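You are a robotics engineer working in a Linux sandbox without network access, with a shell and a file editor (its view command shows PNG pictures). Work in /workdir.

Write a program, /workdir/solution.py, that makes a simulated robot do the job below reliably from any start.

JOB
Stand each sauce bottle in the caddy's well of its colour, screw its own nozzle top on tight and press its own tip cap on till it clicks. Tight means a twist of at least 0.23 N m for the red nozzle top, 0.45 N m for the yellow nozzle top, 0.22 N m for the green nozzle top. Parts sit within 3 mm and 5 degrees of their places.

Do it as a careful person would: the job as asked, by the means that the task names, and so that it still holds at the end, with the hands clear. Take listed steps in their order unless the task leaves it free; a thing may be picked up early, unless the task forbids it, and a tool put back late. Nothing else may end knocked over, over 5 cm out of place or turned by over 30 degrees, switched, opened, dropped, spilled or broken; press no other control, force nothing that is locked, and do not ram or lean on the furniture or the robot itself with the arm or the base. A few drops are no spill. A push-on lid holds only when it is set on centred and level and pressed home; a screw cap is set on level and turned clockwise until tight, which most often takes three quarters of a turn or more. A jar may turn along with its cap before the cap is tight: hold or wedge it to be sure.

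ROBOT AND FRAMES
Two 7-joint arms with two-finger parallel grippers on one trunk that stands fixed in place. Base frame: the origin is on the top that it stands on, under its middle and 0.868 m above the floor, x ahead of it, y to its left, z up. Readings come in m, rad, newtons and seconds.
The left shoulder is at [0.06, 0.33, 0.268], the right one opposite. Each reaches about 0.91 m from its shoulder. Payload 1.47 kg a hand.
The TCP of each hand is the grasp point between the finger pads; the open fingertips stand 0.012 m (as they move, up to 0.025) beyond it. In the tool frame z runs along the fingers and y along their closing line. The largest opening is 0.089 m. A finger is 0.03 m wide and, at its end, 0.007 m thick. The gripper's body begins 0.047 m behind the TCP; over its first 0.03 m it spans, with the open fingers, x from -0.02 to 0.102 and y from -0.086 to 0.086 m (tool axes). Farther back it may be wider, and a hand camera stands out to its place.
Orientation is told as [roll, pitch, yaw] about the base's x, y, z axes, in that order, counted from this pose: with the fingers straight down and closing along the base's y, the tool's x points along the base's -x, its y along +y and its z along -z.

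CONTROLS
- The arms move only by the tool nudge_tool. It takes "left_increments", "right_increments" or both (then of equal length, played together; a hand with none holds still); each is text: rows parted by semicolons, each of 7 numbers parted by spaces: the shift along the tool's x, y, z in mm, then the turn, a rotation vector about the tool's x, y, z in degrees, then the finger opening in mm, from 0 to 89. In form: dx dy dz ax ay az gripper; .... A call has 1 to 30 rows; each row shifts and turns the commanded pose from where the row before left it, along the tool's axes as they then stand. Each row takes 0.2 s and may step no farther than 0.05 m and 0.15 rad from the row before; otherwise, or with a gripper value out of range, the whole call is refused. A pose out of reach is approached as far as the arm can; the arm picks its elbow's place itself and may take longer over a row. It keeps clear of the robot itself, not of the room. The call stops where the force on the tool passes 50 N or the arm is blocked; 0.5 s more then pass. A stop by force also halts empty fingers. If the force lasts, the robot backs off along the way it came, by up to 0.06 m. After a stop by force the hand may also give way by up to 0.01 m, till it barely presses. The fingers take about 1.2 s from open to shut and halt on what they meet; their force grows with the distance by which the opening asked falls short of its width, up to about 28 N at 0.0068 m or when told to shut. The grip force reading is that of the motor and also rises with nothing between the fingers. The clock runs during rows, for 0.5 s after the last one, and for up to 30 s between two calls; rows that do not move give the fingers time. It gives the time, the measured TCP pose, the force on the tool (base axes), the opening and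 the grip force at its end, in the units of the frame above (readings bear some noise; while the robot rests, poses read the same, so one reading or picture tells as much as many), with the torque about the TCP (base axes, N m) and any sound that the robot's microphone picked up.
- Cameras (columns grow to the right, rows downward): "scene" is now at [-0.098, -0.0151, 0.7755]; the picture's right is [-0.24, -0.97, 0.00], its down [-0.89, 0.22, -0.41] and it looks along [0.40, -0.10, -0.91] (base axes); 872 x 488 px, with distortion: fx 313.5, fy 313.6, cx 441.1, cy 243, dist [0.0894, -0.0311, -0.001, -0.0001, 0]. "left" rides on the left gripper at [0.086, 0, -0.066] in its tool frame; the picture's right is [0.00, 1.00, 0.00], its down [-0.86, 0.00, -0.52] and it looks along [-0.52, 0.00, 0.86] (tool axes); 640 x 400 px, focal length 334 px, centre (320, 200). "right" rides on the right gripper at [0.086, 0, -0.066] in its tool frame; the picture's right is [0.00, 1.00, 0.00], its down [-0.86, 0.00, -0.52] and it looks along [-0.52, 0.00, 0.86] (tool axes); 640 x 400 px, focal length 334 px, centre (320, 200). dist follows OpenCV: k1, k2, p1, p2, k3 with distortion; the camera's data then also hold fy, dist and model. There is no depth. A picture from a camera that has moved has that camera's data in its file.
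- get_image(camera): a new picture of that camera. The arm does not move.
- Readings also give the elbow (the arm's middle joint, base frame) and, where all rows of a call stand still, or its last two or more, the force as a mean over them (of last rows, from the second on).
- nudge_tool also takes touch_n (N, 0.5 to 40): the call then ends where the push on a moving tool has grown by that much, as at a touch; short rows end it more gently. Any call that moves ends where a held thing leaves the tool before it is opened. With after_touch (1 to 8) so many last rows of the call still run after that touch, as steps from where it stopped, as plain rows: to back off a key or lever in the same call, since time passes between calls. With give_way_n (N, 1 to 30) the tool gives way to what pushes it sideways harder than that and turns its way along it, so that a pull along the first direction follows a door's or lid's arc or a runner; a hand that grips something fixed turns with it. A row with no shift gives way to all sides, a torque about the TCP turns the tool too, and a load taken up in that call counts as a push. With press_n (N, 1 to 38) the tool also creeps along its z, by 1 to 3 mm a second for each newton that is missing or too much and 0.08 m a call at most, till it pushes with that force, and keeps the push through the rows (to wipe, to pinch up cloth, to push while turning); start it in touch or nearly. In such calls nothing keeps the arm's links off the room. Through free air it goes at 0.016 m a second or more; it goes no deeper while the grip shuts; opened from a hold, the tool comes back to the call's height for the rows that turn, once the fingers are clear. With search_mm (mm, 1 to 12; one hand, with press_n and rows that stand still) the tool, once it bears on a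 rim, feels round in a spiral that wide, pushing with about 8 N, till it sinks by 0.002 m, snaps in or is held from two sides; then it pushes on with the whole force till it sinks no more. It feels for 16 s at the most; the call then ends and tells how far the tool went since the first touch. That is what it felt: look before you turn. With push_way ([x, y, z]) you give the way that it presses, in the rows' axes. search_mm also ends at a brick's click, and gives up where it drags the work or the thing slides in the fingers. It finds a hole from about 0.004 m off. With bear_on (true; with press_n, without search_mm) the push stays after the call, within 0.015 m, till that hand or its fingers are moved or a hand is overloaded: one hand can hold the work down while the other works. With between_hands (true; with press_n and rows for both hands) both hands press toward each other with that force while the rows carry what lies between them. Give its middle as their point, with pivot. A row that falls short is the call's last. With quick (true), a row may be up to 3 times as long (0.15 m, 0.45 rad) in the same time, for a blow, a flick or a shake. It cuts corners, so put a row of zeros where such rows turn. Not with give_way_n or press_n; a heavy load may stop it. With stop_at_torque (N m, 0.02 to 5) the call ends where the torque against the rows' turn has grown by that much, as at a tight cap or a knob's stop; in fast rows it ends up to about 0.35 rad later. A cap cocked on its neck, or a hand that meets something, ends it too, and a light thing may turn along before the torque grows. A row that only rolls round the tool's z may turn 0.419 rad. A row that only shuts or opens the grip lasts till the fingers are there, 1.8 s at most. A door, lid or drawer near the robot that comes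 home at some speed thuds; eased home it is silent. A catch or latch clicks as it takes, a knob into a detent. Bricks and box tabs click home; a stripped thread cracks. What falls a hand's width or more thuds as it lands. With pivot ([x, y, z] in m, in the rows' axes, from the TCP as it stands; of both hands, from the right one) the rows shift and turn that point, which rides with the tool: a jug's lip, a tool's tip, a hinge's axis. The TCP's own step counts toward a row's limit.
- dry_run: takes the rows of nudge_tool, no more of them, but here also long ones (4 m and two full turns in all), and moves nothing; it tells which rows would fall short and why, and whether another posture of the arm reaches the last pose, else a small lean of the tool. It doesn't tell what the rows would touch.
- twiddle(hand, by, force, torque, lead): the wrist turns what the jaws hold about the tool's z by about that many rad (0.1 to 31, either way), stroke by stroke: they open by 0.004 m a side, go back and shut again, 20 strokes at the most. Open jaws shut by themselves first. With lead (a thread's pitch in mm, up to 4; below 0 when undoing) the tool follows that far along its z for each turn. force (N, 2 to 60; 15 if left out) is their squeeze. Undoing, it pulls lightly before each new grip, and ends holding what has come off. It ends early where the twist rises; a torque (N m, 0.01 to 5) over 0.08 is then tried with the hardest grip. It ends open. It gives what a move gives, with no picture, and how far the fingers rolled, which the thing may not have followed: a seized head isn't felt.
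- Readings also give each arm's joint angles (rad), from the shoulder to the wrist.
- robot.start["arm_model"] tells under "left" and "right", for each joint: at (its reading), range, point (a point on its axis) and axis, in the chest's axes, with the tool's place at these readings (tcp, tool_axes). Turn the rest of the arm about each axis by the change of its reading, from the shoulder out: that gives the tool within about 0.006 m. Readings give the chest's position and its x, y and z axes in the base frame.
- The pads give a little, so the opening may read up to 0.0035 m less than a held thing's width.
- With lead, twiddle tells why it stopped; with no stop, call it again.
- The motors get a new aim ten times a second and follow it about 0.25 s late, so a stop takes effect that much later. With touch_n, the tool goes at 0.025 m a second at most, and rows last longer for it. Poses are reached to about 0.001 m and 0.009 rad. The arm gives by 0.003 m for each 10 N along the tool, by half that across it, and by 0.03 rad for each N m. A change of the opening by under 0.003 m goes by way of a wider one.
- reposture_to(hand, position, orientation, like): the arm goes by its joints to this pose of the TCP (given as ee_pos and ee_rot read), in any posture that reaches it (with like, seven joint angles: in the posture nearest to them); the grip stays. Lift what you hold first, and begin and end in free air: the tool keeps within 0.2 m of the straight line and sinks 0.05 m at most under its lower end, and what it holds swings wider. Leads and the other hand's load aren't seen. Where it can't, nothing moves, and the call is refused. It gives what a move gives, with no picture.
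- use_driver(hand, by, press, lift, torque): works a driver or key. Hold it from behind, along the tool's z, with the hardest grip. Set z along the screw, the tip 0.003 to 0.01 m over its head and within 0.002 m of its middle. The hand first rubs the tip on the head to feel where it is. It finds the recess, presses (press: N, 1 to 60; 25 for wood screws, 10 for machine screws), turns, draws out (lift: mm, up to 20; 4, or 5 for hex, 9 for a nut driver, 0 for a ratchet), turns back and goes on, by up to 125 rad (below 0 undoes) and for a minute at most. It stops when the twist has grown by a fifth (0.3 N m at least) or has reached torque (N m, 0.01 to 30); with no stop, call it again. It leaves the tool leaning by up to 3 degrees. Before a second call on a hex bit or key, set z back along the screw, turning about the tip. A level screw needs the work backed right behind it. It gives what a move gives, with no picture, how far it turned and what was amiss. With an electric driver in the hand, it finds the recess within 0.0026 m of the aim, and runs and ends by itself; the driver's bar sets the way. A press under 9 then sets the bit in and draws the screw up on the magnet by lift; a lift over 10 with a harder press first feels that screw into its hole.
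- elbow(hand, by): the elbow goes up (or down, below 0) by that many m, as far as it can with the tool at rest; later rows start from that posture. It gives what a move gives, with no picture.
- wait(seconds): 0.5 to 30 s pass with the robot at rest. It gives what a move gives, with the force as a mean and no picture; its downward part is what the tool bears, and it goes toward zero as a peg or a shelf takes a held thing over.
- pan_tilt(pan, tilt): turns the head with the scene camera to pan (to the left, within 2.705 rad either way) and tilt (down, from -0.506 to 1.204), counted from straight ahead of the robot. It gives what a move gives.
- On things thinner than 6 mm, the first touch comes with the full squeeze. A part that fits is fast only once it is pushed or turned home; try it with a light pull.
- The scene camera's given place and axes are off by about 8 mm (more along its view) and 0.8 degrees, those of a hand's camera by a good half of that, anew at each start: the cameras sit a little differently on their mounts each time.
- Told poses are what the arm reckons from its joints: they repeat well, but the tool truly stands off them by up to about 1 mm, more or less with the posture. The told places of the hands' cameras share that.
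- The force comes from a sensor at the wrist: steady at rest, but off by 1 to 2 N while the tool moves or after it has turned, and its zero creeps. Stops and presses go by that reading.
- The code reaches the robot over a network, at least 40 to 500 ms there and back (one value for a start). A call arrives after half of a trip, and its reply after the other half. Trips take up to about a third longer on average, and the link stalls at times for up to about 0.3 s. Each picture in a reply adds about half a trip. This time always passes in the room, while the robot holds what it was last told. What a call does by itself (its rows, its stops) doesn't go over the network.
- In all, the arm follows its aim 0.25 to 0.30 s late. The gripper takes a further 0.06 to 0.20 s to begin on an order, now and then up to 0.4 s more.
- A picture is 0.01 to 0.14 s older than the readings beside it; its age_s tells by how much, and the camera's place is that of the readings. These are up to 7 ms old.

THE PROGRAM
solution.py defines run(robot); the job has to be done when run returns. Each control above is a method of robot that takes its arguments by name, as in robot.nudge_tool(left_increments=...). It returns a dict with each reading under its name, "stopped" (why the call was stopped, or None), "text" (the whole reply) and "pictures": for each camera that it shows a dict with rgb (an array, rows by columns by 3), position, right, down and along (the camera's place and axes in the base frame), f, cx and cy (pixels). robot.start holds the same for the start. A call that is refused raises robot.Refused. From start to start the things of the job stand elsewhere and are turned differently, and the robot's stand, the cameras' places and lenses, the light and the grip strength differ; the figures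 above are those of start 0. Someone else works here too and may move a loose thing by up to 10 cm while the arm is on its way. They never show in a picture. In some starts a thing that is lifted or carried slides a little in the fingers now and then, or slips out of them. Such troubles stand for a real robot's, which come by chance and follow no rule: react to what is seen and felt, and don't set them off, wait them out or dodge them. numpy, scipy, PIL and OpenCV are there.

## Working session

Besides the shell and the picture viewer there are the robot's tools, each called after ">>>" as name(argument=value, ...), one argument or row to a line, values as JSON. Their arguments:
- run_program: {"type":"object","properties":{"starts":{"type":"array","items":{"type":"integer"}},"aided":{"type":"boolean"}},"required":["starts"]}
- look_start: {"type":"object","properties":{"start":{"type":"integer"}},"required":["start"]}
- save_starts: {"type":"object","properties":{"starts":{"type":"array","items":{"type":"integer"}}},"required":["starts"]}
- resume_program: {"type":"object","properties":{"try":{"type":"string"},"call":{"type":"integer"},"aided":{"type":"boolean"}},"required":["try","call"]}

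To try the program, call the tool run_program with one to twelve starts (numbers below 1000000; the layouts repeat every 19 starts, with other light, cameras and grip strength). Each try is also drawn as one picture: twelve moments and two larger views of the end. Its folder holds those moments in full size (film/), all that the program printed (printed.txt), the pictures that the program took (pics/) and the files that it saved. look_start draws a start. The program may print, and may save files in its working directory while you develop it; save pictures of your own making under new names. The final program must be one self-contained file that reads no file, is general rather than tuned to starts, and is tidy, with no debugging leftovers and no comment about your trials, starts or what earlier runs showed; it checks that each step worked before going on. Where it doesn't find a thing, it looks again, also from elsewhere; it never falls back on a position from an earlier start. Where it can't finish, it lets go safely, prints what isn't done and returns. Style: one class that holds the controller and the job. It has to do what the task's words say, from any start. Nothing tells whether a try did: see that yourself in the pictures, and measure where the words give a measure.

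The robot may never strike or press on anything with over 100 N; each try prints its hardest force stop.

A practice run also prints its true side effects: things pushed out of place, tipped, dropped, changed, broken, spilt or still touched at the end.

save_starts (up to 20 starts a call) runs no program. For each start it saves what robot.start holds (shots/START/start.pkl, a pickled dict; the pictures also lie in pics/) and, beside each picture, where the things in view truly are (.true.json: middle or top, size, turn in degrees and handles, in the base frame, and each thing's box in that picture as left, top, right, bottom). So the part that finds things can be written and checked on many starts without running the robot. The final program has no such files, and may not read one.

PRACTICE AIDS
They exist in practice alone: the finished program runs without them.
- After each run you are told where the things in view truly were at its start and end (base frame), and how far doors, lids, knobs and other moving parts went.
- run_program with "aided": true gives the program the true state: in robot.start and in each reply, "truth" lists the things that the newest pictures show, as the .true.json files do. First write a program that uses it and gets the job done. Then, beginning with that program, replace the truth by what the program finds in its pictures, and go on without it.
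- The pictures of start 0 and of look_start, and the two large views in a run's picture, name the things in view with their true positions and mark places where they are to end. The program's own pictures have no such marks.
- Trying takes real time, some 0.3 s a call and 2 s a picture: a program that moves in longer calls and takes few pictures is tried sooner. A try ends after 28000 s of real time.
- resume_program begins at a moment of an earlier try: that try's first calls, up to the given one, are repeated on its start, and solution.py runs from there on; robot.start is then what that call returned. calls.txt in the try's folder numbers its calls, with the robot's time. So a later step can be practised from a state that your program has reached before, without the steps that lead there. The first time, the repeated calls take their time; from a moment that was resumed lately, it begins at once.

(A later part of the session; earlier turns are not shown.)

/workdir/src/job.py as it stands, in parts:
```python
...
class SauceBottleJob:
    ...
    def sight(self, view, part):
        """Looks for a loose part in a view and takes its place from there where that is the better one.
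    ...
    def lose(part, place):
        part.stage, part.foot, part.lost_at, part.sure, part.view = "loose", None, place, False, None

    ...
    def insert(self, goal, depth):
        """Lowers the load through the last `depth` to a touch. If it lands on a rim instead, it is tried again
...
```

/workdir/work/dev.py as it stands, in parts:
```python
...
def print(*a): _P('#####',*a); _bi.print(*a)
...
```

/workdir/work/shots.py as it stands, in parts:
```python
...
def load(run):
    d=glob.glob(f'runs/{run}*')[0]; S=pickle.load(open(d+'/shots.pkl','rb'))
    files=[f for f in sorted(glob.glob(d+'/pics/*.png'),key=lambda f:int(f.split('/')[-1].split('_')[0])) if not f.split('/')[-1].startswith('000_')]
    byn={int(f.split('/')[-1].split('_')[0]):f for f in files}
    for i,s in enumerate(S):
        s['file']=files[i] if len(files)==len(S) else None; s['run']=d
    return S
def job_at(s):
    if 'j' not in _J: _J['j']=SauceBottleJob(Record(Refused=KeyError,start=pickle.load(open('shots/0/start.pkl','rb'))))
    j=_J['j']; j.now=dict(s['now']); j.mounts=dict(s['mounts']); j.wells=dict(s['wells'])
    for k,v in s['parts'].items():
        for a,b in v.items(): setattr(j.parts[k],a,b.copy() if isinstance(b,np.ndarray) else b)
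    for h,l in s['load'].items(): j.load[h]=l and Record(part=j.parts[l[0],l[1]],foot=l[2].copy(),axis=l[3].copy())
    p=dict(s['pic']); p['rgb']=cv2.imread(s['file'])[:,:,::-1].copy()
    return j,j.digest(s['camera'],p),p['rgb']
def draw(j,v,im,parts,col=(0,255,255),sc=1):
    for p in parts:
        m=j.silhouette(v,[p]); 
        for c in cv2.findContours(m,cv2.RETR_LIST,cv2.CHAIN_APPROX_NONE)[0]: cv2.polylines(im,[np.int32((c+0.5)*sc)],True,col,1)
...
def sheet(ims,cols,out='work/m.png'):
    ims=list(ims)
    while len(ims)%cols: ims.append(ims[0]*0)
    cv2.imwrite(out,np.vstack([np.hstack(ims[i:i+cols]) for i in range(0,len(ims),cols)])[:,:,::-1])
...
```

```bash
cd /workdir && cat work/dev.py && cat work/build.sh work/xbuild.sh && cat work/shots.py && cat work/mock.py; ls work; ls runs | tail -20; python -m pyflakes src/job.py
```

```text
# ================= DEV HARNESS (not part of the final program) =================
import pickle as _pk, time as _tm, traceback as _tb, builtins as _bi
_F=open('out.txt','w'); _SH=[]; _N=[0]; _TR={}; _T0=_tm.time()
np.set_printoptions(precision=4,suppress=True,linewidth=250)
def _P(*a): _bi.print(*a,file=_F,flush=True)
def print(*a): _P('#####',*a); _bi.print(*a)
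def _truth(o):
    tr=o.get('truth') or []
    if isinstance(tr,dict): tr=tr.get('things',[])
    return {t['name']:t for t in tr}
class _Rob:
    def __init__(s,r): s.r=r; s.start=r.start; s.Refused=r.Refused; s.job=None
    def __getattr__(s,n):
        def f(**k):
            _N[0]+=1
            try: o=getattr(s.r,n)(**k)
            except s.r.Refused as e: _P(f'  {_N[0]} {n} REFUSED {e} {k}'); raise
            if n=='get_image':
                tr=_truth(o); _TR.update(tr); c=k['camera']; p=dict(o['pictures'][c]); p.pop('rgb'); j=s.job
                _SH.append(dict(n=_N[0],camera=c,pic=p,truth=tr,now={a:b for a,b in j.now.items() if a not in('pictures','arm_model','truth','text')},stack=[x.name for x in _tb.extract_stack() if x.filename==__file__ and x.name not in('w','f')][3:],
                    load={h:l and (l.part.kind,l.part.colour,l.foot.copy(),l.axis.copy()) for h,l in j.load.items()},mounts=dict(j.mounts),wells=dict(j.wells),parts={a:dict(vars(b),view=None) for a,b in j.parts.items()}))
                _P(f'  {_N[0]} pic {c}')
            elif n=='dry_run':
                if 'fall short' in o['text']: _P(f'  {_N[0]} dry_run',o['text'][:250])
            elif n!='wait' or s.job._feel:
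                h=k.get('hand') or (n=='wait' and s.job.main) or ('left' if 'left_increments' in k else 'right'); rows=k.get(h+'_increments','')
                R=np.array([r.split() for r in rows.split(';')],float) if rows else None
                what=f'{len(R)}r {np.round(R[:,:6].sum(0),1).tolist()} g{R[-1,6]:.0f} '+' '.join(f'{a}={b}' for a,b in k.items() if 'incr' not in a) if rows else n[:6]+(f" dq={np.abs(np.array(k['like'])-o[h+'_joint angles']).max():.3f}" if 'like' in k else '')
                ex=[l for l in o['text'].split('\n') if not l.startswith(('t:','left_','right_','chest','head','left joints','right joints','stopped','truth'))]
                _TR.update(_truth(o)); l=s.job.load[h]; t=l and _truth(o).get(s.job.name(l.part))
                if t:
                    T=pose(o[h+'_ee_pos'],Rotation.from_euler('xyz',o[h+'_ee_rot']).as_matrix()@DOWNWARD); ex.append(f"INHAND {np.round(1000*(np.array(t['centre'])-T[:3,3])@T[:3,:3]).astype(int).tolist()} tilt {t['tilt']}")
                _P(f"  {_N[0]} [{o['t']:.1f}|{_tm.time()-_T0:.0f}] {h[0]} {what} -> {o[h+'_ee_pos']} {o[h+'_ee_rot']} F{o[h+'_force']} T{o[h+'_ft_torque']} w{o[h+'_width']} q{np.round(o[h+'_joint angles'],2).tolist()}",('STOP '+o['stopped'][:130]) if o['stopped'] else '',*ex)
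            return o
        return f
def _err(j,p):
    t=_TR.get(j.name(p))
    if p.foot is None or not t: return f'{j.name(p)}: {p.foot}'
    return f"{j.name(p)}: err {np.round(1000*(p.foot+p.axis*j.shapes[p.kind].height/2-t['centre']),1)} true {t['centre']} tilt {t['tilt']}"
def _wrap(name,after=None):
    g=getattr(SauceBottleJob,name)
    def w(j,*a,**k):
        lab=' '.join(j.name(x) if isinstance(x,Record) and hasattr(x,'kind') else x for x in a if isinstance(x,str) or hasattr(x,'kind'))
        if after is None: _P(f'== {name} {lab} (call {_N[0]}, cpu {_tm.process_time():.0f})')
        r=g(j,*a,**k)
        if after: after(j,r,*a)
        return r
    setattr(SauceBottleJob,name,w)
for _n in 'survey relay take pick set_down stand_bottle set_top tighten hold_bottle press_cap line_up insert clear_hands look_at'.split():
    if hasattr(SauceBottleJob,_n): _wrap(_n)
_wrap('notice',lambda j,r,v:_P('     seen',v.camera,'; '.join(f"{p.colour[0]}{p.kind[0]} {p.score:.2f} e{1000*p.error:.1f} "+(f"tilt{np.degrees(np.arccos(p.axis[2].clip(-1,1))):.0f}/{_TR.get(j.name(p),{}).get('tilt')} az{np.degrees(bearing(p.axis)):.0f} " if p.lost_at is not None else '')+(str(np.round(1000*(p.foot+p.axis*j.shapes[p.kind].height/2-_TR[j.name(p)]['centre'])).astype(int)) if j.name(p) in _TR else str(p.foot)) for p in r)))
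_wrap('calibrate',lambda j,r,v:_P('     mount',j.mounts[j.main][:3,3],Rotation.from_matrix(j.mounts[j.main][:3,:3]).as_rotvec(),j.wells,_TR.get('bottle caddy',{}).get('centre')))
_wrap('measure',lambda j,r,c,v:_P('     measure well',j.wells[c],_TR.get('bottle caddy',{}).get('centre'),[_err(j,p) for p in j.stack(c)],[round(j.agreement(x,j.stack(c)),2) for x in v if j.stack(c)]))
def _g(j,r,h,v):
    l=j.load[h]; T=j.tool(h); p=Record(kind=l.part.kind,colour=l.part.colour,foot=moved(T,l.foot[None])[0],axis=T[:3,:3]@l.axis)
    _P('     gauge',np.round(1000*l.foot,2),f'pitch {np.degrees(np.arctan2(l.axis[0],-l.axis[2])):.1f} agree {j.agreement(v,[p]):.2f} score {r:.2f}',_err(j,p))
_wrap('gauge',_g)
SauceBottleJob._feel=False
_cs=SauceBottleJob.feel
def _cs2(j,h):
    j._feel=True
    try: r=_cs(j,h)
    finally: j._feel=False
    l=j.load[h]; st=j.stack(l.part.colour); a=_TR.get(j.name(l.part)); b=st and _TR.get(j.name(st[-1]))
    _P('     contact side',r,'true',a and a['centre'],b and b['centre']); return r
SauceBottleJob.feel=_cs2
def run(robot):
    r=_Rob(robot); _TR.update(_truth(robot.start)); j=r.job=SauceBottleJob(r)
    try: j.run()
    except Exception: _P(_tb.format_exc()); _bi.print(_tb.format_exc()[-600:])
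    finally: _pk.dump(_SH,open('shots.pkl','wb')); _P('cpu',_tm.process_time(),'rss',__import__('resource').getrusage(0).ru_maxrss//1000)
#!/bin/bash
cd /workdir && cat src/job.py work/dev.py > solution.py && python3 -m py_compile solution.py && echo built
#!/bin/bash
# xbuild.sh EXPERIMENT.py : job + dev harness + embedded arm model + experiment(j, robot)
cd /workdir && cat src/job.py work/dev.py > solution.py && python3 - >> solution.py <<'PY'
import pickle,numpy as np,json
st=pickle.load(open('shots/0/start.pkl','rb'))
print('_ARM='+json.dumps(st['arm_model'],default=lambda a:np.asarray(a).tolist()).replace('false','False'))
print('''
def run(robot):
    r=_Rob(robot); r.start=dict(robot.start); r.start.setdefault('arm_model',_ARM); _TR.update(_truth(robot.start)); j=r.job=SauceBottleJob(r)
    try: experiment(j,r)
    except Exception: _P(_tb.format_exc()); _bi.print(_tb.format_exc()[-600:])
    finally: _pk.dump(_SH,open('shots.pkl','wb'))
''')
PY
cat $1 >> solution.py && python3 -m py_compile solution.py && echo built
import sys,glob,json,pickle
sys.path.insert(0,'work')
from mock import *
np.set_printoptions(precision=2,suppress=True,linewidth=220)
_J={}
def load(run):
    d=glob.glob(f'runs/{run}*')[0]; S=pickle.load(open(d+'/shots.pkl','rb'))
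    files=[f for f in sorted(glob.glob(d+'/pics/*.png'),key=lambda f:int(f.split('/')[-1].split('_')[0])) if not f.split('/')[-1].startswith('000_')]
    byn={int(f.split('/')[-1].split('_')[0]):f for f in files}
    for i,s in enumerate(S):
        s['file']=files[i] if len(files)==len(S) else None; s['run']=d
    return S
def job_at(s):
    if 'j' not in _J: _J['j']=SauceBottleJob(Record(Refused=KeyError,start=pickle.load(open('shots/0/start.pkl','rb'))))
    j=_J['j']; j.now=dict(s['now']); j.mounts=dict(s['mounts']); j.wells=dict(s['wells'])
    for k,v in s['parts'].items():
        for a,b in v.items(): setattr(j.parts[k],a,b.copy() if isinstance(b,np.ndarray) else b)
    for h,l in s['load'].items(): j.load[h]=l and Record(part=j.parts[l[0],l[1]],foot=l[2].copy(),axis=l[3].copy())
    p=dict(s['pic']); p['rgb']=cv2.imread(s['file'])[:,:,::-1].copy()
    return j,j.digest(s['camera'],p),p['rgb']
def draw(j,v,im,parts,col=(0,255,255),sc=1):
    for p in parts:
        m=j.silhouette(v,[p]); 
        for c in cv2.findContours(m,cv2.RETR_LIST,cv2.CHAIN_APPROX_NONE)[0]: cv2.polylines(im,[np.int32((c+0.5)*sc)],True,col,1)
def held(j,h):
    l=j.load[h]; T=j.tool(h); return Record(kind=l.part.kind,colour=l.part.colour,foot=moved(T,l.foot[None])[0],axis=T[:3,:3]@l.axis)
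def sheet(ims,cols,out='work/m.png'):
    ims=list(ims)
    while len(ims)%cols: ims.append(ims[0]*0)
    cv2.imwrite(out,np.vstack([np.hstack(ims[i:i+cols]) for i in range(0,len(ims),cols)])[:,:,::-1])
if __name__=='__main__':
    S=load(sys.argv[1]); sc=float(sys.argv[2]); cols=int(sys.argv[3]); ns=list(map(int,sys.argv[4:])); ims=[]
    for s in S:
        if not ns: print(s['n'],s['camera'],s['file'],s['stack'][-4:]); continue
        if s['n'] in ns:
            j,v,im=job_at(s); im=cv2.resize(im,None,fx=sc,fy=sc,interpolation=cv2.INTER_AREA if sc<1 else cv2.INTER_CUBIC)
            draw(j,v,im,[p for p in j.parts.values() if p.foot is not None]+[held(j,h) for h in HANDS if j.load[h]],sc=sc)
            im=cv2.resize(im,(int(640*sc),int(400*sc))); cv2.putText(im,str(s['n']),(3,16),0,0.6,(255,0,255),2); ims.append(im)
    if ns: sheet(ims,cols)
import sys,pickle,time,numpy as np
sys.path.insert(0,'src')
import job as J
from job import *
if not hasattr(SauceBottleJob,'model_shape'):
    SauceBottleJob.model_shape=lambda s,k: Record(radius=max(r for r,h in OUTLINES[k])/1000,height=OUTLINES[k][-1][1]/1000)
LAY=pickle.load(open('work/lay.pkl','rb'))
def setq(j,h,q):
    j.now[h+'_joint angles']=list(q); T=j.tool_at(h,np.array(q))[0]
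    j.now[h+'_ee_pos']=T[:3,3]; j.now[h+'_ee_rot']=Rotation.from_matrix(T[:3,:3]@DOWNWARD).as_euler('xyz')
def make(s):
    st=pickle.load(open(f'shots/{s}/start.pkl','rb')); j=SauceBottleJob(Record(start=st,Refused=KeyError)); T=LAY[s]
    for (k,c),p in j.parts.items():
        t=T.get(f'{c} {NAMES[k]}')
        if t: p.foot=np.r_[t['centre'][:2],0.]; p.error=0.001
    b=np.array(T['large wooden board']['centre'][:2]); cd=np.array(T['bottle caddy']['centre'][:2]) if 'bottle caddy' in T else b-[0.319,0.067]
    j.wells={c:cd+[0,d] for c,d in zip(COLOURS,(0.088,0,-0.088))}
    g=np.indices(MAP_SIZE).transpose(1,2,0)*MAP_CELL+MAP_CORNER
    j.board=(np.abs(g-b)<[0.2245,0.287]).all(-1); j.board_distance=distance_transform_edt(~j.board)*MAP_CELL
    return j
base.py
build.sh
cal9.npy
cal9f.npy
caps.py
dev.py
e1.py
e2.py
e3.py
e4.py
e5.py
e6.py
inhand.py
job_v1.py
job_v2.py
kin.py
lay.pkl
lay.py
m.png
m2.png
mock.py
model.py
mon.sh
mont.py
moves.py
ov.py
ov0.png
ov1.png
ov2.png
ov3.png
ov4.png
ovl.py
ovl2.py
seg.sh
sheet.py
shots.py
show.sh
t1.py
t10.py
t11.py
t12.py
t2.py
t3.py
t4.py
t5.py
t6.py
t7.py
t8.py
t9.py
vis0.py
x1.py
xbuild.sh
014_start5
015_start5
016_start9
017_start6
018_start0
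018_start9
019_start20
019_start21
019_start22
019_start23
019_start24
019_start26
019_start27
019_start29
019_start31
019_start34
020_start29
021_start31
022_start29
023_start31
python3.13: No module named pyflakes
```

```bash
cd /workdir && python work/shots.py 019_start22 1 1 | tail -22; cat > work/t13.py <<'E'
import sys; sys.path.insert(0,'work')
from shots import *
S=load('019_start22'); ims=[]
for s in S:
    if s['n'] in (141,145,149,153):
        j,v,im=job_at(s); p=j.parts['bottle','green']
        for q in j.parts.values():
            if not hasattr(q,'lost_at'): q.lost_at=None
        j.lose(p,np.array([0.2,-0.5,0])); t=time.process_time(); r=j.sight(v,p)
        tr=s['truth'].get('green sauce bottle')
        print(s['n'],r,p.foot,p.axis,p.score,p.error,None if p.foot is None else p.foot+p.axis*0.0725,tr and (tr['centre'],tr['tilt']),time.process_time()-t)
        if r: draw(j,v,im,[p])
        ims.append(im)
sheet(ims,2)
E
python work/t13.py; python - <<'E'
import ast,builtins,sys
src=open('/workdir/src/job.py').read()
import symtable
def walk(t,globs):
    for s in t.get_symbols():
        if s.is_global() and s.is_referenced() and s.get_name() not in globs and not hasattr(builtins,s.get_name()): print('undefined',s.get_name(),t.get_name())
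    for c in t.get_children(): walk(c,globs)
t=symtable.symtable(src,'j','exec'); globs={s.get_name() for s in t.get_symbols() if s.is_assigned() or s.is_imported() or s.is_namespace()}
walk(t,globs)
tree=ast.parse(src); cls=[n for n in tree.body if isinstance(n,ast.ClassDef)][0]
defs={n.name for n in cls.body if isinstance(n,ast.FunctionDef)}
attrs={n.attr for n in ast.walk(cls) if isinstance(n,ast.Attribute) and isinstance(n.value,ast.Name) and n.value.id=='self' and isinstance(n.ctx,ast.Store)}
used={n.attr for n in ast.walk(cls) if isinstance(n,ast.Attribute) and isinstance(n.value,ast.Name) and n.value.id=='self' and isinstance(n.ctx,ast.Load)}
print('missing',used-defs-attrs,'unused',(defs|attrs)-used)
names={n.id for n in ast.walk(tree) if isinstance(n,ast.Name) and isinstance(n.ctx,ast.Load)}
print('unused globals',globs-names)
E
```

```text
887 right runs/019_start22/pics/946_right.png ['take', 'search', 'view_from', 'snap']
892 left runs/019_start22/pics/952_left.png ['take', 'search', 'view_from', 'snap']
901 right runs/019_start22/pics/961_right.png ['fetch', 'take', 'pick', 'snap']
910 right runs/019_start22/pics/970_right.png ['stand_bottle', 'line_up', 'two_views', 'snap']
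913 right runs/019_start22/pics/973_right.png ['stand_bottle', 'line_up', 'two_views', 'snap']
925 right runs/019_start22/pics/985_right.png ['fetch', 'take', 'pick', 'snap']
928 right runs/019_start22/pics/988_right.png ['fetch', 'take', 'pick', 'snap']
938 right runs/019_start22/pics/999_right.png ['set_top', 'line_up', 'two_views', 'snap']
941 right runs/019_start22/pics/1002_right.png ['set_top', 'line_up', 'two_views', 'snap']
962 right runs/019_start22/pics/1023_right.png ['screw_top', 'tighten', 'snap']
966 right runs/019_start22/pics/1027_right.png ['screw_top', 'tighten', 'snap']
1010 right runs/019_start22/pics/1073_right.png ['fetch', 'take', 'pick', 'snap']
1013 right runs/019_start22/pics/1076_right.png ['fetch', 'take', 'pick', 'snap']
1021 right runs/019_start22/pics/1084_right.png ['press_cap', 'line_up', 'two_views', 'snap']
1024 right runs/019_start22/pics/1087_right.png ['press_cap', 'line_up', 'two_views', 'snap']
1040 right runs/019_start22/pics/1103_right.png ['fetch', 'take', 'pick', 'snap']
1048 right runs/019_start22/pics/1111_right.png ['stand_bottle', 'line_up', 'two_views', 'snap']
1051 right runs/019_start22/pics/1114_right.png ['stand_bottle', 'line_up', 'two_views', 'snap']
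1054 right runs/019_start22/pics/1117_right.png ['stand_bottle', 'line_up', 'two_views', 'snap']
1057 right runs/019_start22/pics/1120_right.png ['stand_bottle', 'line_up', 'two_views', 'snap']
1060 right runs/019_start22/pics/1123_right.png ['stand_bottle', 'line_up', 'two_views', 'snap']
1065 right runs/019_start22/pics/1129_right.png ['clear_hands', 'set_down', 'snap']
141 True [0.2  0.14 0.03] [0.71 0.71 0.  ] 0.9887429643527205 0.0022146214862749196 [0.25 0.19 0.03] ([0.249, 0.191, 0.026], 90) 0.338640206
145 True [0.2  0.14 0.03] [0.7  0.71 0.  ] 0.9856887298747764 0.0022779520043911144 [0.25 0.19 0.03] ([0.249, 0.191, 0.026], 90) 0.361648518
149 True [0.2  0.14 0.03] [0.71 0.71 0.  ] 0.983177570093458 0.0022366463536083467 [0.25 0.19 0.03] ([0.249, 0.191, 0.026], 90) 0.32120448000000024
missing set() unused {'run', '__init__'}
unused globals {'run'}
```

View /workdir/work/m.png

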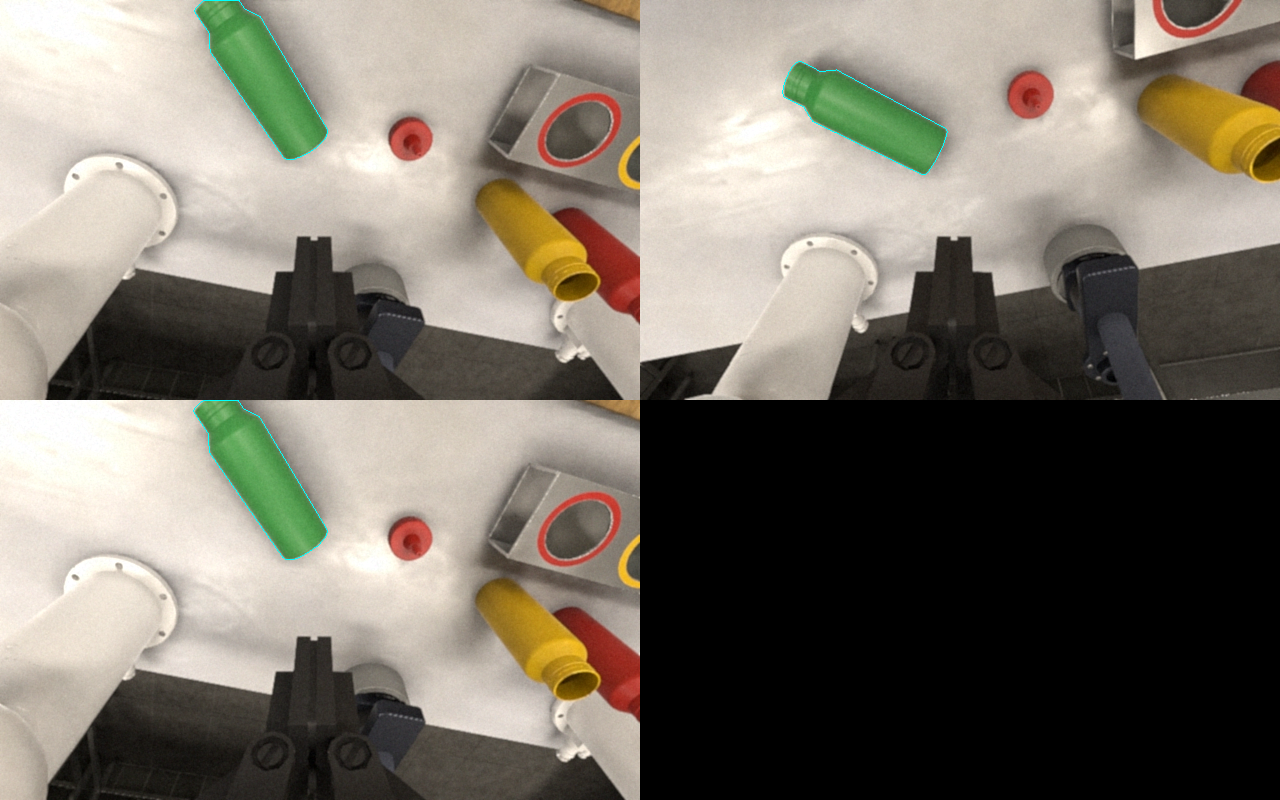

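```bash
cd /workdir && python - <<'E'
s=open('work/dev.py').read()
s=s.replace("""            _N[0]+=1
""","""            _N[0]+=1
            if s.job and s.job.now.get('t',0)>1900: raise SystemError('dev time limit')
""")
open('work/dev.py','w').write(s)
E
cp src/job.py work/job_v3.py; work/build.sh
```

```text
built
```

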